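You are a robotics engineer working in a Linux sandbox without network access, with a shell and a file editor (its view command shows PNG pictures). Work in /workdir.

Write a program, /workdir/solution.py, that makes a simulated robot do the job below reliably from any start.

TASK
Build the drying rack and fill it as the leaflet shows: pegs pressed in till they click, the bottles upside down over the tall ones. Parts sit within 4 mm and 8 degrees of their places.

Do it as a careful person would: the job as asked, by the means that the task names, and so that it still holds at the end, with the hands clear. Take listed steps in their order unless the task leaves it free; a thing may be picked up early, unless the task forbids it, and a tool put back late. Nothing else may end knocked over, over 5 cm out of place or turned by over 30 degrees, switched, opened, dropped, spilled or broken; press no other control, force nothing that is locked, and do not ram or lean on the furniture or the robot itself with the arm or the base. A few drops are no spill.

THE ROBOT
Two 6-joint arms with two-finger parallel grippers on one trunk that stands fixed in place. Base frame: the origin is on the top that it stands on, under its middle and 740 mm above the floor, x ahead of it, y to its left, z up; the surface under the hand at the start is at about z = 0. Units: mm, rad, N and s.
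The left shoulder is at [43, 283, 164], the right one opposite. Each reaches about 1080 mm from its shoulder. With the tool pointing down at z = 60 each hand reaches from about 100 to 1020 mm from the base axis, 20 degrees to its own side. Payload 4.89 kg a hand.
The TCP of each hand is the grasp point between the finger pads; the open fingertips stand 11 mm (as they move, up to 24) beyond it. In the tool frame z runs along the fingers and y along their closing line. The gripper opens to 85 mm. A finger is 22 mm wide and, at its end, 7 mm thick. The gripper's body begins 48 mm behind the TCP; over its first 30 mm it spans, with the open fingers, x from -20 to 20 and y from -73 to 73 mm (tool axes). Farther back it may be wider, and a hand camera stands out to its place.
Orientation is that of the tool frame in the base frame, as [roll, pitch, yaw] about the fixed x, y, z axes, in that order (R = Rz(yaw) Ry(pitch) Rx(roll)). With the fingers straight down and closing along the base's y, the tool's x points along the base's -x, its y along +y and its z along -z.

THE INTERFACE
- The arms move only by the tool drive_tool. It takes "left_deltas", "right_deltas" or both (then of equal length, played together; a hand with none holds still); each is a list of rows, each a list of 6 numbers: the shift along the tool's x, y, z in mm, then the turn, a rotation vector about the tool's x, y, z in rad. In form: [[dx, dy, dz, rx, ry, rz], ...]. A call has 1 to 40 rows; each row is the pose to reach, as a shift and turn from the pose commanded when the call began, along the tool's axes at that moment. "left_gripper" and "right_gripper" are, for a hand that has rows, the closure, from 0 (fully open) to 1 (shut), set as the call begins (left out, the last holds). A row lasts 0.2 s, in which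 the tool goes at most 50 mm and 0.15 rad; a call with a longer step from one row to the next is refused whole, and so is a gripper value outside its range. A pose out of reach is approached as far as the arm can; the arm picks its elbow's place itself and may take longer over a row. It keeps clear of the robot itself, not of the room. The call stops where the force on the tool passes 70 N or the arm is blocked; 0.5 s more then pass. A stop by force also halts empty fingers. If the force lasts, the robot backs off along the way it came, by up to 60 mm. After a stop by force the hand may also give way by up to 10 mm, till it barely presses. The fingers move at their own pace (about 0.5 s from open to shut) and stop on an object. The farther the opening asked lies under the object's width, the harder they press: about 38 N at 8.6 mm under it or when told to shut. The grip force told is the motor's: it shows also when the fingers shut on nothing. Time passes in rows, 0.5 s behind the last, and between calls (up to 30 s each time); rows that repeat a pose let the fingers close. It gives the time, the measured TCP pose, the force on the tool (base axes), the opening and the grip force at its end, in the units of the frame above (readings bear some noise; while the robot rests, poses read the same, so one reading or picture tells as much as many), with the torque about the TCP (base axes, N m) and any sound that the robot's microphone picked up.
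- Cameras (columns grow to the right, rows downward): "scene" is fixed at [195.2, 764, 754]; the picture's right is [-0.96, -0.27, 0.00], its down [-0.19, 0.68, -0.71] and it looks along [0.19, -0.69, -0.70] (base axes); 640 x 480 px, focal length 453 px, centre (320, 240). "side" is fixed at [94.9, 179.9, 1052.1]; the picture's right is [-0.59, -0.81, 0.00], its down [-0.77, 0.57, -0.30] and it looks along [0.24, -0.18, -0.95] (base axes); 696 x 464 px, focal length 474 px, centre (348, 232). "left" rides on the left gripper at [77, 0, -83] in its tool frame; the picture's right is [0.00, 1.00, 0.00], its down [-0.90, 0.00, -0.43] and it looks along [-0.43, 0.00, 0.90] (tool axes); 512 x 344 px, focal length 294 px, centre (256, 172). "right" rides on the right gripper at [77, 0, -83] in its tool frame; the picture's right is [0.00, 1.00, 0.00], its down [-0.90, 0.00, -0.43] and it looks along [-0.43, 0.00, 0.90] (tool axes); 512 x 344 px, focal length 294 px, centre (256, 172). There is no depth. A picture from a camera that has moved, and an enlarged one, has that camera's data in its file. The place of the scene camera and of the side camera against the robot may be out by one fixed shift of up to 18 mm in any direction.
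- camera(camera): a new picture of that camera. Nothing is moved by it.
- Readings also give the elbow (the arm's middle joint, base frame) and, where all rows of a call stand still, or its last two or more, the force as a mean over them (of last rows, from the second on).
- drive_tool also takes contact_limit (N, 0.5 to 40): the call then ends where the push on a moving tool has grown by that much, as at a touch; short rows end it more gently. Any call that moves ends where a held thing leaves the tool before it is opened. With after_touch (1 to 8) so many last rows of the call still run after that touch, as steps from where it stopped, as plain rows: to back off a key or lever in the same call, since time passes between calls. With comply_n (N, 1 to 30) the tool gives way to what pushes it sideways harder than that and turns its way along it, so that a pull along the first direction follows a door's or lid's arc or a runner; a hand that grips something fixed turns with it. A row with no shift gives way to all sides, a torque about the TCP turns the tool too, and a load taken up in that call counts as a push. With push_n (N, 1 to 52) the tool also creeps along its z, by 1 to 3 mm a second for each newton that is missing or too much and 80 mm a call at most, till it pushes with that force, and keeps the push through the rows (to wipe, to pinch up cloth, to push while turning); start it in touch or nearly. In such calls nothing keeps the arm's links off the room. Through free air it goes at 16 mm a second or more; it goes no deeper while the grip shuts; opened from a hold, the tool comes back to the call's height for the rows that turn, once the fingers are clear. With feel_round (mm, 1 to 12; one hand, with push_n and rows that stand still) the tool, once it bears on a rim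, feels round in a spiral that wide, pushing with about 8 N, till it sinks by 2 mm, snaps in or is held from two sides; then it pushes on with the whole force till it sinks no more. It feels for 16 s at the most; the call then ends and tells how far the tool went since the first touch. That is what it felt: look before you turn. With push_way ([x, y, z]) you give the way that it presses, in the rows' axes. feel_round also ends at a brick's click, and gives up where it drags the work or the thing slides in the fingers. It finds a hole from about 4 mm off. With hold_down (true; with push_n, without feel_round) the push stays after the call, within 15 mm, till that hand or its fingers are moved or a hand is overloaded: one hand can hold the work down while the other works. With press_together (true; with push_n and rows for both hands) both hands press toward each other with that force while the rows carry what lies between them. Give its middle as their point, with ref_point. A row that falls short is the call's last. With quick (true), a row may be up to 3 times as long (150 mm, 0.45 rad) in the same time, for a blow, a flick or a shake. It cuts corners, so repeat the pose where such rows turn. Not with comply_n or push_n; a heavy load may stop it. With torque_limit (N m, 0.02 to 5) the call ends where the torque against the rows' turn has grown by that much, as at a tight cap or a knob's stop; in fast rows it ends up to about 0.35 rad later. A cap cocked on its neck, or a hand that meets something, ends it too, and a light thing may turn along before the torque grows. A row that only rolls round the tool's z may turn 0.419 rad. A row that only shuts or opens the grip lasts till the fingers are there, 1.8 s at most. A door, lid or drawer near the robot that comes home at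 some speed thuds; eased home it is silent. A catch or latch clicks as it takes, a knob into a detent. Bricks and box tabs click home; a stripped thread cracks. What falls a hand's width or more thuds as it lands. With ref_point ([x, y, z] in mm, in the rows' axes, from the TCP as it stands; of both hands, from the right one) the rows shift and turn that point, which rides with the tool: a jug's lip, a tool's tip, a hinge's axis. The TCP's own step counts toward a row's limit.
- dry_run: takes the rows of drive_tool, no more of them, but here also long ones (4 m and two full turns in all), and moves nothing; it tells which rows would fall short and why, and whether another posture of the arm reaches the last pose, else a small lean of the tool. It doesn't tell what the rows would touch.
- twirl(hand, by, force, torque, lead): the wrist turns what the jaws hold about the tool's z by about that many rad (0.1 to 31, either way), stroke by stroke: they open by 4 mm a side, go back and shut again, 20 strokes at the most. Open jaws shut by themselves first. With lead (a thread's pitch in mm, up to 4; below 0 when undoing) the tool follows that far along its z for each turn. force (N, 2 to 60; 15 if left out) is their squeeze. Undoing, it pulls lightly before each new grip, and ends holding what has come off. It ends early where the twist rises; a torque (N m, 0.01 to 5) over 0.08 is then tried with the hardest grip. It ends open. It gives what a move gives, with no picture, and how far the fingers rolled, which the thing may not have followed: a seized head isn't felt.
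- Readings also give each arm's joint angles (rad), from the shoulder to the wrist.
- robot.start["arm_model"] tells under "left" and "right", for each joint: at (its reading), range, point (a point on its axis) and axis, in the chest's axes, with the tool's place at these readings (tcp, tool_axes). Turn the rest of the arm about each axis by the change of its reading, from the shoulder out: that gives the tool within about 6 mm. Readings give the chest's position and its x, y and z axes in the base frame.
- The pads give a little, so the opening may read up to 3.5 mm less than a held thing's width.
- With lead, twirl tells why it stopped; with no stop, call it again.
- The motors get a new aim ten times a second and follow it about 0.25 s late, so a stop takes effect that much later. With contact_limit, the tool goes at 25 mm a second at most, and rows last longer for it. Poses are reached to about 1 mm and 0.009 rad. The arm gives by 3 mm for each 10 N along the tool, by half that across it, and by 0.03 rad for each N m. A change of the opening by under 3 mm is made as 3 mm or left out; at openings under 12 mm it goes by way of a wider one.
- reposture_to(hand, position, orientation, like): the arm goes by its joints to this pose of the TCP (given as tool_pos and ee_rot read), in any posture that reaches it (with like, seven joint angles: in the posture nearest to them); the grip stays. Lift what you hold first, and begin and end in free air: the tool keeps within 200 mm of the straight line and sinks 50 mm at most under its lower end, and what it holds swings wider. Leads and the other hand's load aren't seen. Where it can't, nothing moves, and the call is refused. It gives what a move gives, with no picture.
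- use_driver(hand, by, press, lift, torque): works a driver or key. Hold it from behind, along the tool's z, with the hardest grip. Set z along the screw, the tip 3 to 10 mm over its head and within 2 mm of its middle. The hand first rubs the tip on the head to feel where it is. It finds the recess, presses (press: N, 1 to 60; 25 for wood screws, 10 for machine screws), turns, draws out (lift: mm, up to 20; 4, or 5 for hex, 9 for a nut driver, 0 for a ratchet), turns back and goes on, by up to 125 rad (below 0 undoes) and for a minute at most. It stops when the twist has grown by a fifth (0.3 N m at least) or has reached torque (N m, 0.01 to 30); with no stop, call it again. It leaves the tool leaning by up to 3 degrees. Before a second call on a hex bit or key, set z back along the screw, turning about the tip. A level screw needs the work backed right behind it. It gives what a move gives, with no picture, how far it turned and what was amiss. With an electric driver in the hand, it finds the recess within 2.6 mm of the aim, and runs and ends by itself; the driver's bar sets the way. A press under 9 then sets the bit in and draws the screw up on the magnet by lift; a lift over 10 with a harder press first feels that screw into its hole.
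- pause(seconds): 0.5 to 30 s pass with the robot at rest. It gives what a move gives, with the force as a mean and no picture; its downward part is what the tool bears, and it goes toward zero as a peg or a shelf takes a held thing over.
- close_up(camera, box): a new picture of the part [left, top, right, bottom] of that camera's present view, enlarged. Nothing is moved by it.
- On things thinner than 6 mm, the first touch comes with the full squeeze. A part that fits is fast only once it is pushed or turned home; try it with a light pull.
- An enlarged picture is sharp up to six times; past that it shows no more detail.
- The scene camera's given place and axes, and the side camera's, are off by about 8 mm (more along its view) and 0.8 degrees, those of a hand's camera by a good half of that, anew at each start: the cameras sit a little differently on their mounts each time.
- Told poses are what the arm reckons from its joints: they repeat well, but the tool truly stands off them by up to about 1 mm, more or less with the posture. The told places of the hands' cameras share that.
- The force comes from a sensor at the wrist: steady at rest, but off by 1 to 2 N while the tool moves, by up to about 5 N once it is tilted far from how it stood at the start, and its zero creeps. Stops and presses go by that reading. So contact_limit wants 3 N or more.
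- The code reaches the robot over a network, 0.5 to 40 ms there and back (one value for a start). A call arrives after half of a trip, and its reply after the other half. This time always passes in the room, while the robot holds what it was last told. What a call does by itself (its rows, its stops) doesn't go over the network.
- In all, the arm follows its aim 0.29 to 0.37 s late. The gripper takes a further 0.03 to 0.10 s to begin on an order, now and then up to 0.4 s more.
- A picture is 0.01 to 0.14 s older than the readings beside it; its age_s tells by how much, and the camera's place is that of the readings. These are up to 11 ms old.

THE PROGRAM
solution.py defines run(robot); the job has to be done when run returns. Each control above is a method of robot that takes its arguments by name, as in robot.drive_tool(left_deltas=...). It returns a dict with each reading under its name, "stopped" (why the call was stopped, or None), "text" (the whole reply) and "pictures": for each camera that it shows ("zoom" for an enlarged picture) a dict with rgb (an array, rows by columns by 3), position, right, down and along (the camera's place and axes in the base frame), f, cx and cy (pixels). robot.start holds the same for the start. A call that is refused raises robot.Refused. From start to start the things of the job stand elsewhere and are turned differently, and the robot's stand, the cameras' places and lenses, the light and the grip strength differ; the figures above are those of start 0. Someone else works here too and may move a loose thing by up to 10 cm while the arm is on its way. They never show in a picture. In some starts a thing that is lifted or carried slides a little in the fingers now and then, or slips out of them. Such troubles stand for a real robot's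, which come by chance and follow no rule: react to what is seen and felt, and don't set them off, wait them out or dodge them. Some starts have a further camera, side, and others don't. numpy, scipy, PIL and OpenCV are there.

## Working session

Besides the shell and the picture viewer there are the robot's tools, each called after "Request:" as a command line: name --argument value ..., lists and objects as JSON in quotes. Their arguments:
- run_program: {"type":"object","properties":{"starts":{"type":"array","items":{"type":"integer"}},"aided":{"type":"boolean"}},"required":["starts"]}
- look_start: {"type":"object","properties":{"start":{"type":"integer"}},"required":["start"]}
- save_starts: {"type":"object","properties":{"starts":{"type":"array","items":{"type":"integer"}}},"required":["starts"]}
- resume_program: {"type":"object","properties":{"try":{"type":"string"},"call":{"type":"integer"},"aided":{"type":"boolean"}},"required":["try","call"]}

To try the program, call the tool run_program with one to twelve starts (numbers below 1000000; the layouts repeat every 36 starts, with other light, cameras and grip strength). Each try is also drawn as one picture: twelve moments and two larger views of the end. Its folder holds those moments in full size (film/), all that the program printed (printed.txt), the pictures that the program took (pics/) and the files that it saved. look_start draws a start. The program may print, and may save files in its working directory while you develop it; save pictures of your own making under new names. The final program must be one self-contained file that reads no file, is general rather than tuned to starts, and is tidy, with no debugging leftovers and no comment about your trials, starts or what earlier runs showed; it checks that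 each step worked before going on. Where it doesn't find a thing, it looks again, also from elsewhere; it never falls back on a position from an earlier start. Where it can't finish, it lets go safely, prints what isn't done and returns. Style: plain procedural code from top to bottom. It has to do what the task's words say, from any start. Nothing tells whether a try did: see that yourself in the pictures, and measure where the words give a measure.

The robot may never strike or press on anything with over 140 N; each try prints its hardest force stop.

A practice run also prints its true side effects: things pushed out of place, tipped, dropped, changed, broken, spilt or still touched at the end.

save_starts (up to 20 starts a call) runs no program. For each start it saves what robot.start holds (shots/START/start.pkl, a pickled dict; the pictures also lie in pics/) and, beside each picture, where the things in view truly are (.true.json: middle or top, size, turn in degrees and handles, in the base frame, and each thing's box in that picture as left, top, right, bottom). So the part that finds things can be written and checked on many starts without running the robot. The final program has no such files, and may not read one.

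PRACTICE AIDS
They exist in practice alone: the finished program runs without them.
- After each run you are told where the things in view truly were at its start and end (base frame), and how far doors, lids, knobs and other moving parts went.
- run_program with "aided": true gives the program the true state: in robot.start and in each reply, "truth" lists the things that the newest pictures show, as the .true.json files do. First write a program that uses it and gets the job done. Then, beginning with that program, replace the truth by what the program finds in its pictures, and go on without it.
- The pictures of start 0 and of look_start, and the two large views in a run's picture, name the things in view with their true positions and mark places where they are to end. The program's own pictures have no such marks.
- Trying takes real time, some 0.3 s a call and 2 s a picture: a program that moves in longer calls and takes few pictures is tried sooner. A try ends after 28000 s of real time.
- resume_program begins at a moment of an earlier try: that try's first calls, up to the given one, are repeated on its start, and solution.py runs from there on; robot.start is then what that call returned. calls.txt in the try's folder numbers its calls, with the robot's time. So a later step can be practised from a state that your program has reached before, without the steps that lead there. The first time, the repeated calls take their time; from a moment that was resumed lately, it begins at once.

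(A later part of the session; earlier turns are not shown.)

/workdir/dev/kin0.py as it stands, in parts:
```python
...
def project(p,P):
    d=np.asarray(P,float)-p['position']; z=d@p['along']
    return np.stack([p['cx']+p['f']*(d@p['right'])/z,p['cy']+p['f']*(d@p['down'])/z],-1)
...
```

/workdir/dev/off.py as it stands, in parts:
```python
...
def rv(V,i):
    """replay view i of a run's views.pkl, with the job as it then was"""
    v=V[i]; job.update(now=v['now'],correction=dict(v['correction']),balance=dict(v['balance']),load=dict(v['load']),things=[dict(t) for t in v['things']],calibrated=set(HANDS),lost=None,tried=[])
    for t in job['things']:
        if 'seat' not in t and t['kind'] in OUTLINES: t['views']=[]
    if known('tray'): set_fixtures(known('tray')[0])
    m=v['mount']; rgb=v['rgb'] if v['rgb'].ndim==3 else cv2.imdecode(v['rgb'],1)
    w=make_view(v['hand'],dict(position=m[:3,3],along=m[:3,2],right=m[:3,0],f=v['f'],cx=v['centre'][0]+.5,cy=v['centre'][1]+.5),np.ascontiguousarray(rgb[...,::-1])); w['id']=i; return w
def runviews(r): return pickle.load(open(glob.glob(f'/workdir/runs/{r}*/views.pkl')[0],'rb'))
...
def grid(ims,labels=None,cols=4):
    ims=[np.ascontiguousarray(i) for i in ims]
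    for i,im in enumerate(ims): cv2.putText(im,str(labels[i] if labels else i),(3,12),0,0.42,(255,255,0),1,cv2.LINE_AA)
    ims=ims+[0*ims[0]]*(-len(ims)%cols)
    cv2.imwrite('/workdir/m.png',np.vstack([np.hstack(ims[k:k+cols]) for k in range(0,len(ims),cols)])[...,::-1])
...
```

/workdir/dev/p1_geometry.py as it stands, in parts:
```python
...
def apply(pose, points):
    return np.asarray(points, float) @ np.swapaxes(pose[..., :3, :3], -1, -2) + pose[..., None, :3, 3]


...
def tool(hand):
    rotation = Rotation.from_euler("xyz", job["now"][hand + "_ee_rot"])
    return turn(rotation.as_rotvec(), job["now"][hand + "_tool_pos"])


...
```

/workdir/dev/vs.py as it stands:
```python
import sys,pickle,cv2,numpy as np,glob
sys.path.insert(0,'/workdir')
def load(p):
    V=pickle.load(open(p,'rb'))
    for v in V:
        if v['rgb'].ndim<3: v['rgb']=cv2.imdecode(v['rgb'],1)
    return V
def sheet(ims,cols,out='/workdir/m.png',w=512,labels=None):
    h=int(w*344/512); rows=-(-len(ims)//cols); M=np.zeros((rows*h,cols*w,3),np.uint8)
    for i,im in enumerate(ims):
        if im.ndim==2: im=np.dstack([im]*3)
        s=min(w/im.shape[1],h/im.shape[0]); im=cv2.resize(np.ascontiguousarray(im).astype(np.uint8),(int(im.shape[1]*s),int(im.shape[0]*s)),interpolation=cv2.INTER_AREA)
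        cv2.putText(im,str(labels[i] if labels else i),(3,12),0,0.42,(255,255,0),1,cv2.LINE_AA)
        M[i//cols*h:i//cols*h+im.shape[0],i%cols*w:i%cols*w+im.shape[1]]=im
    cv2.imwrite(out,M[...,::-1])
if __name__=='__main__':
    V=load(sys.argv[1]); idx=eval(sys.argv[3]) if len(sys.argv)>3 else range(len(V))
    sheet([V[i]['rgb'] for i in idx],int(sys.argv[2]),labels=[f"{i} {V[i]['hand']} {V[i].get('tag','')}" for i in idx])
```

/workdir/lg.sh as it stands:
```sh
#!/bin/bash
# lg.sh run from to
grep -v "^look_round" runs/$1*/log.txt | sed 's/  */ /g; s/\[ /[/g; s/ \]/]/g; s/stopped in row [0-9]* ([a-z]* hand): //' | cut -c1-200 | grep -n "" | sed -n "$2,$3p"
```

```bash
cd /workdir; for s in 9 33; do ls runs/029_start$s; tail -5 runs/029_start$s/printed.txt; tail -12 runs/029_start$s/log.txt | cut -c1-220; tail -3 runs/029_start$s/calls.txt | cut -c1-200; done; nproc; free -g
```

```text
calls.txt
cp_0.pkl
cp_surveyed.pkl
film
film.png
log.txt
pics
printed.txt
solution.py
Trouble: the green peg lies otherwise than it seemed.
take ['green peg', (40, 84)] #184 t156
  plan green peg [230.65 -90.33  52.49] z[ 0.01  0.01 -1.  ] m0.75: right hand over lean 1 pitch 180 grip [-0.   0.  16.2] open 20.2
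  scan v35 right {'green peg': 3, 'yellow peg': 4, 'holder': 1, 'collar': 3, 'seal': 2, 'bottle': 3, 'brush': 1}
  plan green peg [230.62 -90.3   53.82] z[ 0.  0. -1.] m0.83: right hand over lean 0 pitch 180 grip [-0.   0.  16.2] open 20.2
  scan v36 right {'green peg': 3, 'yellow peg': 4, 'holder': 1, 'collar': 3, 'seal': 2, 'bottle': 3, 'brush': 1}
   fit take green peg v[37] [229.81 -89.9   53.89] d[-0.68 -0.66  1.54] 0.2deg m0.89 s1.00 
   fit take green peg v[35, 37] [230.46 -89.36  52.37] d[-0.03 -0.12  0.02] 0.1deg m0.83 s1.00 
   fit take green peg v[38] [229.46 -90.22  53.58] d[-1.   -0.86  1.21] 0.7deg m0.88 s1.00 
   fit take green peg v[35, 37, 38] [230.42 -89.37  52.06] d[-0.04 -0.02 -0.31] 0.0deg m0.82 s1.00 
   upended green peg
!! Trouble: the green peg lies otherwise than it seemed. #197
take ['green peg', (40, 84)] #197 t174
195 170.6 s close_up
196 174.4 s drive_tool
197 174.4 s close_up
calls.txt
cp_0.pkl
cp_1.pkl
cp_2.pkl
cp_3.pkl
cp_surveyed.pkl
film
film.png
log.txt
pics
printed.txt
solution.py
Trouble: the yellow peg lies otherwise than it seemed.
   fit take yellow peg v[53] [310.66 319.01  13.04] d[-0.17 -0.16  0.39] 0.1deg m0.95 s1.00 
   fit take yellow peg v[50, 51, 53] [310.86 318.8   13.06] d[ 0.04 -0.37  0.41] 0.2deg m0.82 s1.00 
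   fit take yellow peg v[54] [310.98 318.21  13.3 ] d[ 0.12 -0.59  0.24] 0.1deg m0.94 s1.00 
   fit take yellow peg v[50, 51, 53, 54] [310.89 318.57  13.29] d[ 0.02 -0.23  0.23] 0.2deg m0.81 s1.00 
   close left True err [0.1  0.1  0.66] gap 12.8 grip 34.9 F [-0.5, 0.2, 0.0]
hand_over ['left'] #299 t328
   fit find_in_hand yellow peg v[55, 56] [347.81 133.48 276.63] d[-0.33 -0.62 -0.23] 1.1deg m0.78 s0.54 
   close right True err [ 0.12 -0.26  0.28] gap 12.5 grip 34.8 F [0.3, 1.0, 1.0]
put ['right', (-42, 81)] #312 t351
   fit check_grip yellow peg v[57] [277.72 162.35 164.66] d[0.27 0.2  0.28] 0.6deg m0.87 s0.43 
   fit refit_deck deck v[58] [318.69  80.34  23.73] d[-0.1  -0.71 -0.  ] 0.0deg m0.88 s0.66 
   fit refit_deck deck v[58] [318.81  80.25  23.67] d[ 0.02 -0.81 -0.07] 0.4deg m0.89 s0.66 
317 357.0 s close_up
318 357.0 s close_up
319 357.1 s close_up
2
               total        used        free      shared  buff/cache   available
Mem:               3           0           3           0           0           3
Swap:              0           0           0
```

```bash
cd /workdir && dmesg 2>/dev/null | tail -20; cat /sys/fs/cgroup/memory.events 2>/dev/null; cat /sys/fs/cgroup/memory.max /sys/fs/cgroup/memory.peak 2>/dev/null; free -m; df -h /workdir /tmp; du -sh runs; ls -la --time-style=full-iso runs/029_start9 runs/029_start33 runs/029_start12 | head -60
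```

```text
               total        used        free      shared  buff/cache   available
Mem:            3984         335        3467          13         411        3649
Swap:              0           0           0
Filesystem      Size  Used Avail Use% Mounted on
/dev/vda        252G  3.3G   78G   4% /
/dev/vda        252G  3.3G   78G   4% /
1.7G	runs
runs/029_start12:
total 26096
drwxr-xr-x  4 agent agent     4096 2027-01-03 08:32:31.257570072 +0000 .
drwxr-xr-x 58 agent agent     4096 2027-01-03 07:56:11.569465869 +0000 ..
-rw-r--r--  1 agent agent    20988 1970-01-01 00:00:00.000000000 +0000 calls.txt
-rw-r--r--  1 agent agent     7630 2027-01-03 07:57:22.583044547 +0000 cp_0.pkl
-rw-r--r--  1 agent agent    10954 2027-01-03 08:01:11.466231450 +0000 cp_1.pkl
-rw-r--r--  1 agent agent    10414 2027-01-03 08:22:52.458550256 +0000 cp_10.pkl
-rw-r--r--  1 agent agent    10288 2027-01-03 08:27:08.505545305 +0000 cp_13.pkl
-rw-r--r--  1 agent agent    10245 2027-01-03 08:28:48.823186330 +0000 cp_14.pkl
-rw-r--r--  1 agent agent    10204 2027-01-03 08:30:30.259072671 +0000 cp_15.pkl
-rw-r--r--  1 agent agent    10155 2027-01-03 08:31:40.389567640 +0000 cp_16.pkl
-rw-r--r--  1 agent agent    10917 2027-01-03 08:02:23.034830465 +0000 cp_2.pkl
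-rw-r--r--  1 agent agent    10888 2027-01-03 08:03:27.763246228 +0000 cp_3.pkl
-rw-r--r--  1 agent agent    10853 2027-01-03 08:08:43.721815182 +0000 cp_4.pkl
-rw-r--r--  1 agent agent    10812 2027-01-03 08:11:39.960086237 +0000 cp_5.pkl
-rw-r--r--  1 agent agent    10564 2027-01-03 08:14:48.394416166 +0000 cp_6.pkl
-rw-r--r--  1 agent agent    10532 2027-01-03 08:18:53.975178199 +0000 cp_7.pkl
-rw-r--r--  1 agent agent    10498 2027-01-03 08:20:13.324663769 +0000 cp_8.pkl
-rw-r--r--  1 agent agent    10455 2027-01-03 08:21:41.901180308 +0000 cp_9.pkl
-rw-r--r--  1 agent agent    10993 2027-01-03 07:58:31.097472539 +0000 cp_surveyed.pkl
drwxr-xr-x  2 agent agent     4096 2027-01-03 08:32:31.197570069 +0000 film
-rw-r--r--  1 agent agent  1434341 1970-01-01 00:00:00.000000000 +0000 film.png
-rw-r--r--  1 agent agent    43340 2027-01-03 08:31:58.501568506 +0000 log.txt
drwxr-xr-x  2 agent agent    36864 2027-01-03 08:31:52.809568234 +0000 pics
-rw-r--r--  1 agent agent      136 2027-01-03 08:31:58.485568505 +0000 printed.txt
-rw-r--r--  1 agent agent   103948 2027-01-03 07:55:53.734353673 +0000 solution.py
-rw-r--r--  1 agent agent 24853526 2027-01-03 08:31:58.501568506 +0000 views.pkl

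runs/029_start33:
total 1688
drwxr-xr-x  4 agent agent    4096 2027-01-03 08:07:34.809498532 +0000 .
drwxr-xr-x 58 agent agent    4096 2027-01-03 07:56:11.569465869 +0000 ..
-rw-r--r--  1 agent agent    6725 1970-01-01 00:00:00.000000000 +0000 calls.txt
-rw-r--r--  1 agent agent    7856 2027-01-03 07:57:34.537445621 +0000 cp_0.pkl
-rw-r--r--  1 agent agent   10739 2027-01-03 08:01:07.549407983 +0000 cp_1.pkl
-rw-r--r--  1 agent agent   10701 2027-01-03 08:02:23.370926656 +0000 cp_2.pkl
-rw-r--r--  1 agent agent   10672 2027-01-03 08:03:23.879567620 +0000 cp_3.pkl
-rw-r--r--  1 agent agent   10776 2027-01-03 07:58:41.556733927 +0000 cp_surveyed.pkl
drwxr-xr-x  2 agent agent    4096 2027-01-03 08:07:34.785498531 +0000 film
-rw-r--r--  1 agent agent 1504136 1970-01-01 00:00:00.000000000 +0000 film.png
-rw-r--r--  1 agent agent   12825 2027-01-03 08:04:50.457490675 +0000 log.txt
drwxr-xr-x  2 agent agent   16384 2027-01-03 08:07:13.395941856 +0000 pics
-rw-r--r--  1 agent agent      55 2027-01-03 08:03:39.005487259 +0000 printed.txt
-rw-r--r--  1 agent agent  103948 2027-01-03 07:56:10.634046245 +0000 solution.py

runs/029_start9:
total 1668
drwxr-xr-x  4 agent agent    4096 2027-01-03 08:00:34.853478455 +0000 .
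drwxr-xr-x 58 agent agent    4096 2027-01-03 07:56:11.569465869 +0000 ..
-rw-r--r--  1 agent agent    4000 1970-01-01 00:00:00.000000000 +0000 calls.txt
-rw-r--r--  1 agent agent    8534 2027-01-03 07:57:14.977455564 +0000 cp_0.pkl
-rw-r--r--  1 agent agent   10992 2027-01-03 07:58:52.034821981 +0000 cp_surveyed.pkl
drwxr-xr-x  2 agent agent    4096 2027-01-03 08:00:34.837478455 +0000 film
-rw-r--r--  1 agent agent 1533544 1970-01-01 00:00:00.000000000 +0000 film.png
-rw-r--r--  1 agent agent    6036 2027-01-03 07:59:16.549474712 +0000 log.txt
drwxr-xr-x  2 agent agent   12288 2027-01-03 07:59:16.420607368 +0000 pics
-rw-r--r--  1 agent agent      54 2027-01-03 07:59:16.549474712 +0000 printed.txt
-rw-r--r--  1 agent agent  103948 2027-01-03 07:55:53.922618833 +0000 solution.py
```

```bash
cd /workdir && for s in 12 19; do n=$(grep -v "^look_round" runs/029_start$s/log.txt | grep -n "take \['seal'" | head -1 | cut -d: -f1); ./lg.sh 029_start$s $n $((n+52)) | grep -v "fit take\|refit_deck" | cut -c1-190; echo; done
```

```text
317:take ['seal', (-42, -27)] #674 t1026
318: plan seal [314.56 -103.78 16.39] z[-0. 0.01 1.] m0.89: right put lean 0 pitch 0 grip [0. 0. 19.77] open 47.4
319: scan v110 right {'seal': 2, 'bottle': 3, 'brush': 1}
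320: plan seal [313.92 -103.65 16.99] z[-0. -0. 1.] m0.87: right put lean 0 pitch 0 grip [0. 0. 19.77] open 47.4
321: scan v111 right {'seal': 2, 'bottle': 3, 'brush': 1}
326: close right True err [-0.58 0.1 -1.36] gap 26.4 grip 2.7 F [-1.7, 1.5, 3.2]
327:put ['right', (-42, -27)] #694 t1056
330:!! Trouble: the seal has slipped out of the right hand. #705
331: #706 right {'contact_limit': 15} pos [278.2 46.9 104.7] F [-0.5 -0.1 -0.1] gap 25.2 grip 0.1 | the held thing left the tool; the commanded pose is now the measured one
332:survey [] #706 t1074
333: scan v115 left {'seal': 2, 'bottle': 3, 'brush': 1}
336: fit is_seated seal v[116] [277.67 46.89 26.44] d[-0.59 0.21 -0.02] 0.0deg m0.85 s0.88 
337: seated seal (-42, -27) True
340: fit is_seated seal v[117] [277.39 46.07 26.46] d[-0.73 -0.44 0.] 0.0deg m0.84 s0.89 
341: seated seal (-42, -27) True
342:take ['seal', (-42, -81)] #721 t1084
343: plan seal [314.39 -178.51 17.] z[-0. 0. 1.] m0.90: right put lean 0 pitch 0 grip [0. 0. 19.77] open 47.4
344: scan v118 right {'seal': 1, 'bottle': 3, 'brush': 1}
345: plan seal [314.33 -178.59 17.] z[-0. 0. 1.] m0.89: right put lean 0 pitch 0 grip [0. 0. 19.77] open 47.4
346: scan v119 right {'seal': 1, 'bottle': 3, 'brush': 1}
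351: close right True err [0.52 0.25 -0.44] gap 25.6 grip 2.4 F [-0.4, -0.1, 2.5]
352:put ['right', (-42, -81)] #741 t1113
355:!! Trouble: the seal has slipped out of the right hand. #752
356: #753 right {'contact_limit': 15} pos [278.8 -7. 103.8] F [-0.2 0.5 -0.3] gap 25.6 grip 1.5 | the held thing left the tool; the commanded pose is now the measured one
357:survey [] #753 t1131
358: scan v123 right {'seal': 1, 'bottle': 3, 'brush': 1}
361: fit is_seated seal v[124] [279.2 -6.99 26.49] d[-0.2 0.69 0.01] 0.0deg m0.87 s0.88 
362: seated seal (-42, -81) True
365: fit is_seated seal v[125] [279.83 -7.14 26.49] d[0.1 0.45 0.01] 0.0deg m0.88 s0.88 
366: seated seal (-42, -81) True
367:take ['bottle', (40, 84)] #768 t1144
368: plan bottle [468.89 98.64 56.55] z[0.01 -0.01 1.] m0.57: left put lean 1 pitch 0 grip [0. 0. 20.84] open 52.0
369: scan v126 left {'bottle': 3, 'brush': 1}

347:take ['seal', (-42, -27)] #699 t1069
348: plan seal [313.33 -199.56 17.] z[-0. 0. 1.] m0.93: right put lean 0 pitch 0 grip [0. 0. 19.77] open 47.4
349: scan v122 right {'seal': 2, 'bottle': 3, 'brush': 1}
350: plan seal [316.27 -202.03 17.] z[0. 0. 1.] m0.64: right put lean 0 pitch 0 grip [0. 0. 19.77] open 47.4
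351: scan v123 right {'seal': 2, 'bottle': 3, 'brush': 1}
356: close right True err [-0.18 0.31 -0.69] gap 24.8 grip 4.2 F [-0.6, 1.1, 4.3]
357:put ['right', (-42, -27)] #719 t1098
360:!! Trouble: the seal has slipped out of the right hand. #730
361:survey [] #731 t1120
362: #732 right {'right_gripper': 0.0} pos [301.3 -96.7 324.6] F [0.6 0.8 0.2] gap 85.1 grip 0.1 | heard: thud
363: scan v127 right {'seal': 2, 'bottle': 3, 'brush': 1}
366: fit is_seated seal v[128] [277.21 -49.58 26.63] d[0.06 -0.73 0.01] 0.0deg m0.87 s0.89 
367: seated seal (-42, -27) True
370: fit is_seated seal v[129] [277.43 -50.8 26.61] d[0.07 -1.09 -0.] 0.0deg m0.84 s0.88 
371: seated seal (-42, -27) True
372:take ['seal', (-42, -81)] #746 t1134
373: plan seal [316.92 -276.84 17.] z[-0. 0. 1.] m0.86: None
374: scan v130 right {'seal': 1, 'bottle': 3, 'brush': 1}
375: plan seal [315.27 -277.7 17.] z[0. 0. 1.] m0.95: None
376: scan v131 right {'seal': 1, 'bottle': 3, 'brush': 1}
377: plan seal [316.73 -278.37 17.] z[0. 0. 1.] m0.81: None
378: scan v132 right {'seal': 1, 'bottle': 3, 'brush': 1}
379: plan seal [315.67 -274.88 17.] z[-0. 0. 1.] m0.91: None
380: scan v133 right {'green peg': 1, 'seal': 1, 'bottle': 3, 'brush': 1}
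381: plan seal [314.34 -280.47 17.] z[0. -0. 1.] m0.88: None
382: scan v134 right {'green peg': 1, 'bottle': 3, 'brush': 1}
383: scan v135 right {'green peg': 1, 'seal': 1, 'bottle': 3, 'brush': 1}
384: plan seal [319.98 -275.56 17.] z[-0. 0. 1.] m0.87: None
385: scan v136 right {'green peg': 1, 'bottle': 3, 'brush': 1}
386: scan v137 left {'green peg': 1, 'bottle': 3, 'brush': 1}
387: scan v138 left {'green peg': 1, 'bottle': 3, 'brush': 1}
388: scan v139 left {'green peg': 1, 'bottle': 3, 'brush': 1}
389: scan v140 left {'green peg': 1, 'bottle': 3, 'brush': 1}
390: scan v141 left {'green peg': 1, 'bottle': 3, 'brush': 1}
391: scan v142 right {'green peg': 1, 'seal': 1, 'bottle': 3, 'brush': 1}
392: plan seal [314.48 -277.59 17.] z[0. -0. 1.] m0.82: None
393: scan v143 right {'green peg': 1, 'seal': 1, 'bottle': 3, 'brush': 1}
394: plan seal [315.73 -277.7 17.] z[0. -0. 1.] m0.86: None
395: scan v144 right {'green peg': 1, 'seal': 1, 'bottle': 3, 'brush': 1}
396: plan seal [314.95 -275.12 17.] z[0. -0. 1.] m0.81: None
397: scan v145 right {'green peg': 1, 'bottle': 3, 'brush': 1}
398: scan v146 right {'green peg': 1, 'yellow peg': 1, 'bottle': 3, 'brush': 1}
399: scan v147 right {'bottle': 3, 'brush': 1}
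```

```bash
cd /workdir && for s in 4; do n=$(grep -v "^look_round" runs/029_start$s/log.txt | grep -n "no free way" | head -1 | cut -d: -f1); ./lg.sh 029_start$s $((n-8)) $((n+400)) | grep -v "fit take\|refit_deck\|scan v\|fit is_seated" | cut -c1-170 | uniq | grep -v ": None" ; echo; done
```

```text
295: plan collar [296.95 362.64 15.] z[-0. -0. 1.] m0.76: right put lean 0 pitch 0 grip [0. 0. 14.47] open 47.4
296: #604 right {'right_gripper': 0.0} pos [137.7 -45.6 1002.2] F [1.4 -2.5 -1.2] gap 84.8 grip 0.1 | right hand out of reach, approached as far as the arm can: row 4 (ro
297: #606 right {'right_gripper': 0.0} pos [138.4 -44.8 1001.2] F [1.8 -1.9 -0.9] gap 84.8 grip 0.0 | right hand out of reach, approached as far as the arm can: row 1 (ro
298: #608 right {'right_gripper': 0.0} pos [138. -44.7 1001.1] F [1.8 -2.1 -1.1] gap 84.8 grip 0.1 | right hand out of reach, approached as far as the arm can: row 1 (row
299: #610 right {'right_gripper': 0.0} pos [126.4 -45.2 1019.1] F [0.9 -2.8 -1.4] gap 84.8 grip 0.1 | right hand out of reach, approached as far as the arm can: row 1 (ro
300: plan collar [296.95 362.64 15.] z[-0. -0. 1.] m0.76: right put lean 0 pitch 0 grip [0. 0. 14.47] open 47.4
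301: #611 right {'right_gripper': 0.44} pos [125. -44.9 1020.] F [1.8 -2.5 -0.6] gap 48.0 grip 0.1 | right hand out of reach, approached as far as the arm can: row 1 (row
302: #612 right {'right_gripper': 0.44} pos [124.3 -44.1 1019.1] F [1.3 -2.5 -0.7] gap 48.0 grip 0.1 | right hand out of reach, approached as far as the arm can: row 1 (r
303:!! Trouble: there is no free way for the right arm. #612
304:take ['collar', (-42, 81)] #612 t866
305: plan collar [296.94 362.62 15.] z[-0. -0. 1.] m0.76: right put lean 0 pitch 0 grip [0. 0. 14.47] open 47.4
306: #613 right {'right_gripper': 0.0} pos [123.6 -44.6 1019.8] F [0.7 -2. -0.8] gap 84.8 grip 0.1 | right hand out of reach, approached as far as the arm can: row 1 (row
307: #615 right {'right_gripper': 0.0} pos [118.3 -44.6 1026.6] F [0.9 -2.1 -1.5] gap 84.8 grip 0.0 | right hand out of reach, approached as far as the arm can: row 1 (ro
308: #617 right {'right_gripper': 0.0} pos [116.1 -44.4 1027.6] F [1.8 -2.6 -1.1] gap 84.8 grip 0.0 | right hand out of reach, approached as far as the arm can: row 1 (ro
309: plan collar [296.95 362.65 15.] z[-0. -0. 1.] m0.76: right put lean 0 pitch 0 grip [0. 0. 14.47] open 47.4
310: #618 right {'right_gripper': 0.44} pos [116.1 -44.4 1027.5] F [1.4 -2.6 -0.9] gap 48.0 grip 0.1 | right hand out of reach, approached as far as the arm can: row 1 (r
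311: #619 right {'right_gripper': 0.44} pos [115.2 -44.8 1028.4] F [1.4 -2.4 -1.2] gap 48.0 grip 0.1 | right hand out of reach, approached as far as the arm can: row 1 (r
312:!! Trouble: there is no free way for the right arm. #619
313:take ['collar', (-42, 81)] #619 t881
314: plan collar [296.94 362.62 15.] z[-0. -0. 1.] m0.77: right put lean 0 pitch 0 grip [0. 0. 14.47] open 47.4
315: #620 right {'right_gripper': 0.0} pos [116. -44.4 1023.5] F [1.3 -2.8 -1.2] gap 84.8 grip 0.1 | right hand out of reach, approached as far as the arm can: row 1 (row
316: #622 right {'right_gripper': 0.0} pos [115.2 -44.5 1024.3] F [1.7 -2.1 -1.] gap 84.8 grip 0.0 | right hand out of reach, approached as far as the arm can: row 1 (row
317: #624 right {'right_gripper': 0.0} pos [116. -44.2 1023.] F [1.4 -2.7 -1.4] gap 84.8 grip 0.0 | right hand out of reach, approached as far as the arm can: row 1 (row 
318: plan collar [296.95 362.65 15.] z[-0. -0. 1.] m0.76: right put lean 0 pitch 0 grip [0. 0. 14.47] open 47.4
319: #625 right {'right_gripper': 0.44} pos [115.9 -44.6 1022.9] F [1.8 -2.4 -1.1] gap 48.0 grip 0.1 | right hand out of reach, approached as far as the arm can: row 1 (r
320: #626 right {'right_gripper': 0.44} pos [115.8 -44.6 1021.9] F [1.2 -2.5 -0.6] gap 48.0 grip 0.1 | right hand out of reach, approached as far as the arm can: row 1 (r
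321:!! Trouble: there is no free way for the right arm. #626
322:take ['collar', (-42, 81)] #626 t897
323: plan collar [296.94 362.63 15.] z[-0. -0. 1.] m0.76: right put lean 0 pitch 0 grip [0. 0. 14.47] open 47.4
324: #627 right {'right_gripper': 0.0} pos [115.8 -44.5 1021.8] F [1.3 -2.7 -0.5] gap 84.8 grip 0.1 | right hand out of reach, approached as far as the arm can: row 1 (ro
325: #629 right {'right_gripper': 0.0} pos [114.4 -44.1 1022.5] F [1.3 -2.4 -1.3] gap 84.8 grip 0.0 | right hand out of reach, approached as far as the arm can: row 1 (ro
326: #631 right {'right_gripper': 0.0} pos [114.6 -44.4 1023.6] F [1.9 -1.9 -1.4] gap 84.8 grip 0.2 | right hand out of reach, approached as far as the arm can: row 1 (ro
327: plan collar [296.95 362.64 15.] z[-0. -0. 1.] m0.76: right put lean 0 pitch 0 grip [0. 0. 14.47] open 47.4
328: #632 right {'right_gripper': 0.44} pos [114.7 -44.6 1024.6] F [1.6 -2.3 -1.6] gap 48.0 grip 0.0 | right hand out of reach, approached as far as the arm can: row 1 (r
329: #633 right {'right_gripper': 0.44} pos [114.7 -44.6 1024.6] F [1.7 -2.3 -1.7] gap 48.0 grip 0.0 | right hand out of reach, approached as far as the arm can: row 1 (r
330:!! Trouble: there is no free way for the right arm. #633
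331:take ['collar', (-42, 81)] #633 t911
332: plan collar [296.94 362.62 15.] z[-0. -0. 1.] m0.76: right put lean 0 pitch 0 grip [0. 0. 14.47] open 47.4
333: #634 right {'right_gripper': 0.0} pos [28.7 -71.1 1076.7] F [1.7 -3. -0.3] gap 84.8 grip 0.0 | right hand out of reach, approached as far as the arm can: row 3 (row 
335: plan collar [297.3 362.74 15.] z[0. 0. 1.] m0.67: right put lean 0 pitch 0 grip [0. 0. 14.47] open 47.4
341: close right True err [-0.39 0.34 -0.59] gap 40.0 grip 34.7 F [-0.1, 0.4, 1.2]
342:put ['right', (-42, 81)] #656 t953
343: fit check_grip collar v[104] [278.65 209.29 149.59] d[-0.3 0.2 0.05] 0.6deg m0.90 s0.74 
346: #665 right {'contact_limit': 5.0} pos [277.8 208.4 46.3] F [-0.5 -0.5 0.4] gap 39.2 grip 33.5 | touch
347: let go at [277.56 208.21 31.24] tilt 0.4 lean 0 F [-0.5, -0.5, 0.4]
351: seated collar (-42, 81) True
352:checkpoint 9 call 672 time 972.4
353:take ['collar', (-42, 27)] #672 t972
354: plan collar [179.76 449.87 12.14] z[-0.19 -0.01 0.98] m0.73: left put lean 46 pitch 55 grip [-2.46 0. 20.19] open 47.4
356: plan collar [179.54 449.73 12.09] z[-0.17 -0.02 0.99] m0.75: right put lean 22 pitch 30 grip [-1.5 0. 18.87] open 47.4
358: plan collar [179.58 449.74 12.05] z[-0.17 -0.02 0.98] m0.73: left put lean 47 pitch 55 grip [-2.46 0. 20.19] open 47.4
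360: plan collar [179.43 449.9 11.88] z[-0.17 -0.02 0.99] m0.78: right put lean 22 pitch 30 grip [-1.5 0. 19.87] open 43.9
362: plan collar [179.6 449.82 12.08] z[-0.17 -0.02 0.99] m0.77: right put lean 21 pitch 30 grip [-1.5 0. 19.87] open 43.9
368: close right True err [0.37 0.03 0.13] gap 39.6 grip 34.8 F [0.4, -1.1, 0.4]
369:put ['right', (-42, 27)] #710 t1071
370: fit check_grip collar v[114] [283.83 180.38 141.55] d[0.42 0.44 0.01] 0.1deg m0.92 s0.60 
373: #723 right {'contact_limit': 5.0} pos [280.1 165.9 47.8] F [-0.2 -0.4 1.5] gap 39.2 grip 32.4 | touch
374: let go at [276.94 154.86 31.64] tilt 0.0 lean 30 F [-0.2, -0.4, 1.5]
378: seated collar (-42, 27) True
379:checkpoint 10 call 730 time 1099.5
380:take ['seal', (-42, -27)] #730 t1100
381: plan seal [314.48 -49.81 17.] z[-0. 0. 1.] m0.88: right put lean 0 pitch 0 grip [0. 0. 19.77] open 47.4
383: plan seal [314.6 -50.49 17.01] z[-0. -0. 1.] m0.50: right put lean 0 pitch 0 grip [0. 0. 19.77] open 47.4
389: close right True err [0.03 0.16 -1.16] gap 25.2 grip 4.9 F [-1.8, 1.2, 4.2]
390:put ['right', (-42, -27)] #750 t1129
393:!! Trouble: the seal has slipped out of the right hand. #761
394: #762 right {'contact_limit': 15} pos [277. 99.5 102.8] F [-0.8 -0.1 -1.7] gap 26.0 grip 2.3 | the held thing left the tool; the commanded pose is now the measured on
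395:survey [] #762 t1148
412: seated seal (-42, -27) True
416: seated seal (-42, -27) False
417:take ['seal', (-42, -27)] #838 t1207
418: plan seal [273.9 99.24 26.45] z[0. 0. 1.] m0.76: left put lean 0 pitch 0 grip [0. 0. 19.77] open 47.4
420: plan seal [274.03 99.39 26.45] z[-0. 0. 1.] m0.79: left put lean 0 pitch 0 grip [0. 0. 19.77] open 47.4
426: #858 left {'contact_limit': 5.0} pos [274.1 99.2 47.1] F [-0.6 -1.2 2.] gap 48.0 grip 0.4 | touch
427: close left False err [-0.59 -0.41 -3.71] gap 38.4 grip 35.9 F [-2.2, -0.8, 4.7]
428:!! Trouble: the seal was missed by the fingers. #861
429:survey [] #861 t1248
435: seated seal (-42, -27) False
436:take ['seal', (-42, -27)] #876 t1256
437: plan seal [274.15 99.71 26.45] z[0. 0. 1.] m0.88: right put lean 0 pitch 0 grip [0. 0. 19.77] open 47.4
441: plan seal [313.77 -126.69 17.] z[0. 0. 1.] m0.81: right put lean 0 pitch 0 grip [0. 0. 19.77] open 47.4
443: plan seal [314.07 -127.39 16.99] z[-0. -0. 1.] m0.80: right put lean 0 pitch 0 grip [0. 0. 19.77] open 47.4
449: close right True err [0.11 -0.17 -0.65] gap 26.4 grip 3.6 F [-2.0, -1.4, 3.7]
450:put ['right', (-42, -27)] #906 t1294
453:!! Trouble: the seal has slipped out of the right hand. #914
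454: #915 right {'contact_limit': 15} pos [277.2 99.3 104.] F [-0.3 -1.2 -1.6] gap 25.2 grip 0.0 | the held thing left the tool; the commanded pose is now the measured on
455:survey [] #915 t1313
480: seated seal (-42, -27) True
484: seated seal (-42, -27) False
485:take ['seal', (-42, -27)] #1030 t1400
486: plan seal [274.12 98.63 26.47] z[-0. -0. 1.] m0.64: left put lean 0 pitch 0 grip [0. 0. 19.77] open 47.4
488: plan seal [274.59 99. 26.47] z[-0. -0. 1.] m0.60: left put lean 0 pitch 0 grip [0. 0. 19.77] open 47.4
494: close left False err [-0.73 -0.22 -0.97] gap 39.6 grip 36.1 F [-1.6, -0.4, 4.4]
495:!! Trouble: the seal was missed by the fingers. #1050
496:survey [] #1050 t1436
521: seated seal (-42, -27) False
522:take ['seal', (-42, -27)] #1160 t1519
523: plan seal [273.68 98.78 26.47] z[-0. -0. 1.] m0.51: left put lean 0 pitch 0 grip [0. 0. 19.77] open 47.4
525: plan seal [274.66 102.27 31.25] z[-0.07 -0.01 1.] m0.57: left put lean 4 pitch 0 grip [0. 0. 19.77] open 47.4
531: close left False err [-0.63 -0.14 -0.51] gap 39.6 grip 35.7 F [-0.4, -1.3, 1.0]
532:!! Trouble: the seal was missed by the fingers. #1181
533:survey [] #1181 t1552
558: seated seal (-42, -27) False
559:take ['seal', (-42, -27)] #1291 t1639
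560: plan seal [275.45 102.65 32.02] z[-0.03 -0.03 1.] m0.60: left put lean 3 pitch 0 grip [0. 0. 19.77] open 47.4
562: plan seal [276.23 101.29 31.34] z[0.01 -0.05 1.] m0.56: left put lean 3 pitch 0 grip [0. 0. 19.77] open 47.4
568: close left False err [-0.51 -0.23 -0.14] gap 39.6 grip 36.0 F [-1.3, -1.3, 2.9]
569:!! Trouble: the seal was missed by the fingers. #1312
570:survey [] #1312 t1670
595: seated seal (-42, -27) False
596:take ['seal', (-42, -27)] #1422 t1756
597: plan seal [273.73 97.6 27.77] z[-0.02 -0. 1.] m0.65: left put lean 1 pitch 0 grip [0. 0. 19.77] open 47.4
599: plan seal [274.12 99.33 26.47] z[-0. -0. 1.] m0.58: left put lean 0 pitch 0 grip [0. 0. 19.77] open 47.4
605: close left False err [-0.12 0.14 -1.13] gap 38.8 grip 35.7 F [-1.9, -0.6, 3.9]
606:!! Trouble: the seal was missed by the fingers. #1442
607:survey [] #1442 t1787
632: seated seal (-42, -27) False
633:take ['seal', (-42, -27)] #1552 t1875
634: plan seal [275.15 98.65 26.48] z[-0. -0. 1.] m0.55: right put lean 0 pitch 0 grip [0. 0. 20.47] open 47.4
638: plan seal [273.86 98.95 26.48] z[0. 0. 1.] m0.65: left put lean 0 pitch 0 grip [0. 0. 19.77] open 47.4
640: plan seal [273.85 98.97 26.48] z[0. 0. 1.] m0.66: left put lean 0 pitch 0 grip [0. 0. 19.77] open 47.4
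646: close left False err [-0.08 0.06 0.25] gap 38.8 grip 36.3 F [-1.3, -0.7, 0.8]
647:!! Trouble: the seal was missed by the fingers. #1586
648:survey [] #1586 t1928
673: seated seal (-42, -27) False
674:take ['seal', (-42, -27)] #1698 t2028
675: plan seal [273.76 100.2 26.48] z[-0. -0. 1.] m0.55: right put lean 0 pitch 0 grip [0. 0. 19.77] open 47.4
677: plan seal [273.82 100.27 26.48] z[-0. -0. 1.] m0.54: right put lean 0 pitch 0 grip [0. 0. 19.77] open 47.4
683:!! Trouble: the seal lies otherwise than it seemed. #1712
684:!! aborted too many troubles #1712
685:end 1712 2047.5
```

```bash
cd /workdir && for s in 2; do ./lg.sh 029_start$s 1 2000 | grep -B3 "missed by\|left the tool" | grep -v "fit take\|refit_deck\|scan v\|fit is_seated" | cut -c1-170 ; echo; ./lg.sh 029_start$s 1 2000 | grep "plan seal\|plan yellow"| cut -c1-170 | awk 'NR%2==0'; done
```

```text
187: #400 left {'contact_limit': 5.0} pos [193.6 393. 59.7] F [0.9 0.1 -2.4] gap 20.8 grip 0.0 | left hand out of reach, approached as far as the arm can: row 7 (row 7: t
188: close left False err [-12.62 0.26 -26.52] gap 20.8 grip 0.0 F [0.9, 0.1, -2.4]
189:!! Trouble: the yellow peg was missed by the fingers. #402
--
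201: #428 right {'contact_limit': 5.0} pos [187.2 386.2 34.6] F [1. -2.2 1.9] gap 21.3 grip 0.0 | touch
202: close right False err [-0.03 1.66 -5.16] gap 21.3 grip 0.0 F [1.0, -2.2, 1.9]
203:!! Trouble: the yellow peg was missed by the fingers. #430
--
215: #455 right {'contact_limit': 5.0} pos [185.8 388.4 33.9] F [1.2 -1.5 1.2] gap 21.3 grip 0.0 | touch
216: close right False err [-0.37 -1.69 -4.99] gap 21.3 grip 0.0 F [1.2, -1.5, 1.2]
217:!! Trouble: the yellow peg was missed by the fingers. #457
--
229: #479 right {'contact_limit': 5.0} pos [191.1 390.2 33.9] F [-0.2 -1.4 2.8] gap 21.3 grip 0.1 | touch
230: close right False err [0.55 0.11 -3.94] gap 21.3 grip 0.1 F [-0.2, -1.4, 2.8]
231:!! Trouble: the yellow peg was missed by the fingers. #481
--
243: #504 right {'contact_limit': 5.0} pos [190.4 390.4 34.1] F [0.3 -0.9 1.7] gap 20.3 grip 0.0 | touch
244: close right False err [-1.57 -0.16 -4.83] gap 20.3 grip 0.0 F [0.3, -0.9, 1.7]
245:!! Trouble: the yellow peg was missed by the fingers. #506
--
414: close right True err [-0.55 0.6 -1.23] gap 24.7 grip 3.9 F [-0.3, -0.9, 4.9]
415: #822 right {} pos [314.4 -155.2 152.2] F [0.8 0.3 0.1] gap 24.7 grip 3.9 | the held thing left the tool; the commanded pose is now the measured one
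416:!! Trouble: the right arm was stopped: the held thing left the tool; the commanded pose is now the measured one. #822
--
440: close right False err [0.16 -0.07 -0.88] gap 39.5 grip 41.7 F [1.0, -0.3, 1.8]
441:!! Trouble: the seal was missed by the fingers. #870
--
457: close right False err [-0.23 0.44 -1.32] gap 39.5 grip 41.8 F [1.0, -1.2, 4.8]
458:!! Trouble: the seal was missed by the fingers. #901
--
474: close right False err [0.13 0.27 -1.32] gap 38.5 grip 41.7 F [0.1, -0.3, 5.1]
475:!! Trouble: the seal was missed by the fingers. #932
--
491: close left False err [-0.26 0.12 -0.54] gap 39.3 grip 41.4 F [0.5, 0.4, -0.1]
492:!! Trouble: the seal was missed by the fingers. #962

125: plan yellow peg [208.47 162.3 13.94] z[-0.71 0.7 -0.06] m0.70: left hand over lean 4 pitch 90 grip [6. 0. 19.19] open 21.0
153: plan yellow peg [224.39 361.51 13.47] z[-0.6 0.8 -0.] m0.75: left hand over lean 25 pitch 115 grip [0. 0. 23.19] open 17.5
181: plan yellow peg [176.81 388.69 6.5] z[-0.95 -0.32 -0.] m0.85: left hand over lean 35 pitch 125 grip [-2.46 0. 26.92] open 21.0
195: plan yellow peg [177.33 388.11 8.85] z[-0.95 -0.28 -0.1] m0.82: right hand over lean 16 pitch 102 grip [5.87 0. 22.44] open 21.0
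209: plan yellow peg [177.08 388.59 7.79] z[-0.95 -0.29 -0.08] m0.82: right hand over lean 12 pitch 102 grip [-5.87 0. 22.44] open 21.0
223: plan yellow peg [177.05 388.7 7.93] z[-0.95 -0.29 -0.08] m0.86: right hand over lean 21 pitch 115 grip [5.44 0. 24.73] open 21.0
237: plan yellow peg [177.05 388.58 7.73] z[-0.95 -0.29 -0.08] m0.84: right hand over lean 21 pitch 115 grip [-5.44 0. 24.73] open 21.0
251: plan yellow peg [177.25 388.58 8.18] z[-0.95 -0.29 -0.08] m0.87: left hand over lean 41 pitch 135 grip [2.12 0. 28.32] open 21.0
277: plan yellow peg [225.57 416.8 12.5] z[-0.96 -0.29 -0.] m0.88: left hand over lean 45 pitch 135 grip [2.12 0. 29.32] open 21.0
406: plan seal [316.77 -153.91 17.] z[-0. 0. 1.] m0.80: right put lean 0 pitch 0 grip [0. 0. 19.77] open 47.4
432: plan seal [282.15 -2.46 26.56] z[0. -0. 1.] m0.87: right put lean 0 pitch 0 grip [0. 0. 19.77] open 47.4
449: plan seal [281.86 -2.35 26.56] z[-0. -0. 1.] m0.91: right put lean 0 pitch 0 grip [0. 0. 19.77] open 47.4
466: plan seal [281.61 -2.3 26.56] z[-0. -0. 1.] m0.93: right put lean 0 pitch 0 grip [0. 0. 19.77] open 47.4
483: plan seal [281.43 -2.21 26.57] z[-0. -0. 1.] m0.91: left put lean 0 pitch 0 grip [0. 0. 19.77] open 47.4
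```

```bash
cd /workdir && cat dev/off.py; cat dev/ed.py; ./lg.sh 029_start12 326 332; sed -n 694,708p runs/029_start12/calls.txt; ./lg.sh 029_start2 414 432
```

```text
# offline harness
import sys,time; sys.path.insert(0,'/workdir/dev'); sys.path.insert(0,'/workdir')
from vs import *
import os
for p in sorted(glob.glob('/workdir/dev/p[0-9]_*.py')): exec(compile(open(p).read(),p,'exec'))
np.set_printoptions(suppress=True,precision=2,linewidth=170)
def reset():
    job.clear(); job.update(tried=[],things=[],fixtures=[],load={h:None for h in HANDS},random=np.random.default_rng(0),correction={h:np.eye(4) for h in HANDS},balance={h:np.ones(3) for h in HANDS},focal={h:293.9 for h in HANDS})
reset()
def from_shot(p):
    now={}
    for h in HANDS:
        now[h+'_tool_pos']=p['tool'][h][:3,3]; now[h+'_ee_rot']=Rotation.from_matrix(p['tool'][h][:3,:3]).as_euler('xyz'); now[h+'_joint angles']=np.insert(p['q'][h],2,0); now[h+'_finger_gap']=p['gap'][h]
    job['now']=now; return make_view(p['cam'],p,p['rgb'])
def from_view(v):
    job['now']=v['now']; m=v['mount']
    w=make_view(v['hand'],dict(position=m[:3,3],along=m[:3,2],right=m[:3,0],f=v['f'],cx=v['centre'][0],cy=v['centre'][1]),v['rgb']); return w
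def draw(view,things,reach=1.2,crop=None,up=1):
    im=view['rgb'].copy(); e=cv2.morphologyEx(view['robot'].astype(np.uint8),cv2.MORPH_GRADIENT,np.ones((3,3)))>0; im[e]=(255,0,255)
    im=cv2.resize(im,None,fx=up,fy=up,interpolation=cv2.INTER_CUBIC); allp=[]
    for t in things:
        P,N,o,c,f,sh=find_edges(t,view,[],reach)
        if not len(P): continue
        for p,q,cc in zip(project(view,P)[0],project(view,P+N*o[:,None])[0],c):
            cv2.circle(im,tuple(np.int32(((p+.5)*up-.5)*8)),8,(255,0,0),-1,cv2.LINE_AA,3)
        allp.append(project(view,P)[0]*up)
    if crop and allp:
        a=np.concatenate(allp); lo=np.maximum(a.min(0)-crop,0).astype(int); hi=(a.max(0)+crop).astype(int); im=im[lo[1]:hi[1],lo[0]:hi[0]]
    return im
def rv(V,i):
    """replay view i of a run's views.pkl, with the job as it then was"""
    v=V[i]; job.update(now=v['now'],correction=dict(v['correction']),balance=dict(v['balance']),load=dict(v['load']),things=[dict(t) for t in v['things']],calibrated=set(HANDS),lost=None,tried=[])
    for t in job['things']:
        if 'seat' not in t and t['kind'] in OUTLINES: t['views']=[]
    if known('tray'): set_fixtures(known('tray')[0])
    m=v['mount']; rgb=v['rgb'] if v['rgb'].ndim==3 else cv2.imdecode(v['rgb'],1)
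    w=make_view(v['hand'],dict(position=m[:3,3],along=m[:3,2],right=m[:3,0],f=v['f'],cx=v['centre'][0]+.5,cy=v['centre'][1]+.5),np.ascontiguousarray(rgb[...,::-1])); w['id']=i; return w
def runviews(r): return pickle.load(open(glob.glob(f'/workdir/runs/{r}*/views.pkl')[0],'rb'))
def crop(v,p,half=70,colour=None,things=()):
    q,s=project(v,[p]); q=q[0]; h=half/s[0]*0.75
    M=np.float32([[160/(2*h),0,-(q[0]-h)*160/(2*h)],[0,160/(2*h),-(q[1]-h)*160/(2*h)]])
    a=cv2.warpAffine(v['rgb'],M,(160,160),flags=cv2.INTER_CUBIC)
    b=np.dstack([cv2.warpAffine(np.uint8(colour_map(v,colour)*255*(1-.6*v['robot'])),M,(160,160))]*3) if colour else a.copy()
    for t in things:
        P=find_edges(t,v,[],1.2)[0]
        for x in (project(v,P)[0]@M[:,:2].T+M[:,2] if len(P) else ()): cv2.circle(b,tuple(np.int32(x*8)),6,(255,0,0),-1,cv2.LINE_AA,3)
    return np.hstack([a,b])
def grid(ims,labels=None,cols=4):
    ims=[np.ascontiguousarray(i) for i in ims]
    for i,im in enumerate(ims): cv2.putText(im,str(labels[i] if labels else i),(3,12),0,0.42,(255,255,0),1,cv2.LINE_AA)
    ims=ims+[0*ims[0]]*(-len(ims)%cols)
    cv2.imwrite('/workdir/m.png',np.vstack([np.hstack(ims[k:k+cols]) for k in range(0,len(ims),cols)])[...,::-1])
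def sees(v,p,b=20):
    q=project(v,[p])[0][0]; H,W=v['rgb'].shape[:2]
    return b<q[0]<W-b and b<q[1]<H-b and not v['robot'][int(q[1]),int(q[0])] and apply(np.linalg.inv(camera(v)),[p])[0,2]>0
def sub(path, old, new, count=1):
    s=open(path).read()
    assert s.count(old)>=1, (path, old[:60])
    open(path,'w').write(s.replace(old,new,count))
def between(path, start, end, new):
    s=open(path).read(); i=s.index(start); j=s.index(end,i+1) if end else len(s)
    open(path,'w').write(s[:i]+new+s[j:])
P1,P2,P3,P4,P5,P6=[f'/workdir/dev/{n}.py' for n in ('p1_geometry','p2_motion','p3_vision','p4_finding','p5_planning','p6_handling')]
326: close right True err [-0.58 0.1 -1.36] gap 26.4 grip 2.7 F [-1.7, 1.5, 3.2]
327:put ['right', (-42, -27)] #694 t1056
328: fit refit_deck deck v[114] [319.06 74.88 23.44] d[-0.27 -0.09 0.01] 0.0deg m0.84 s0.54 
329: fit refit_deck deck v[114] [318.94 74.81 23.85] d[-0.4 -0.17 0.41] 0.1deg m0.86 s0.54 
330:!! Trouble: the seal has slipped out of the right hand. #705
331: #706 right {'contact_limit': 15} pos [278.2 46.9 104.7] F [-0.5 -0.1 -0.1] gap 25.2 grip 0.1 | the held thing left the tool; the commanded pose is now the measured one
332:survey [] #706 t1074
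694 1055.6 s drive_tool
695 1058.4 s drive_tool
696 1058.6 s close_up
697 1058.8 s close_up
698 1059.3 s close_up
699 1059.6 s close_up
700 1061.7 s drive_tool
701 1063.1 s drive_tool
702 1064.5 s drive_tool
703 1065.8 s drive_tool
704 1067.2 s drive_tool
705 1070.8 s drive_tool
706 1073.7 s drive_tool
707 1078.5 s drive_tool
708 1078.7 s close_up
414: close right True err [-0.55 0.6 -1.23] gap 24.7 grip 3.9 F [-0.3, -0.9, 4.9]
415: #822 right {} pos [314.4 -155.2 152.2] F [0.8 0.3 0.1] gap 24.7 grip 3.9 | the held thing left the tool; the commanded pose is now the measured one
416:!! Trouble: the right arm was stopped: the held thing left the tool; the commanded pose is now the measured one. #822
417:put ['right', (-42, -27)] #822 t1251
418: fit refit_deck deck v[145] [321.29 26.99 23.55] d[0.48 -0.12 -0.] 0.0deg m0.87 s0.56 
419: fit refit_deck deck v[145] [321.32 26.98 23.43] d[0.51 -0.13 -0.12] 0.2deg m0.86 s0.54 
420:!! Trouble: the seal has slipped out of the right hand. #834
421:survey [] #835 t1276
422: scan v146 right {'collar': 1, 'seal': 2, 'bottle': 3, 'brush': 1}
423: fit refit_deck deck v[147] [320.85 26.64 23.55] d[-0.44 -0.35 0.] 0.0deg m0.83 s0.60 
424: fit refit_deck deck v[147] [320.87 26.63 23.63] d[-0.42 -0.37 0.09] 0.1deg m0.82 s0.60 
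425: fit is_seated seal v[147] [281.45 -2.28 26.57] d[2.46 -1.71 0.02] 0.0deg m0.86 s0.89 
426: seated seal (-42, -27) True
427: fit refit_deck deck v[148] [321.3 27. 23.56] d[0.44 0.35 0.01] 0.0deg m0.81 s0.63 
428: fit refit_deck deck v[148] [321.3 26.83 24.09] d[0.45 0.19 0.54] 0.1deg m0.85 s0.62 
429: fit is_seated seal v[148] [281.94 -2.41 26.58] d[2.51 -2.2 0.01] 0.0deg m0.83 s0.88 
430: seated seal (-42, -27) False
431:take ['seal', (-42, -27)] #850 t1286
432: plan seal [282.15 -2.46 26.56] z[0. -0. 1.] m0.87: right put lean 0 pitch 0 grip [0. 0. 19.77] open 47.4
```

```bash
cd /workdir && cat > /tmp/a.py <<'E'
exec(open('/workdir/dev/off.py').read())
ims=[];L=[]
for r,ids in (('029_start12',(114,122)),('029_start2',(145,)),('029_start19',(126,))):
    V=runviews(r)
    for i in ids:
        v=rv(V,i); p=apply(tool('right'),[[0,0,20]])[0]; q,s=project(v,[p]); q=np.int32(q[0])
        ims.append(cv2.resize(v['rgb'][q[1]-150:q[1]+150,q[0]-200:q[0]+200],(400,300))); L.append(r+str(i))
grid(ims,L,2)
E
python3 /tmp/a.py
```

```text
(no output)
```

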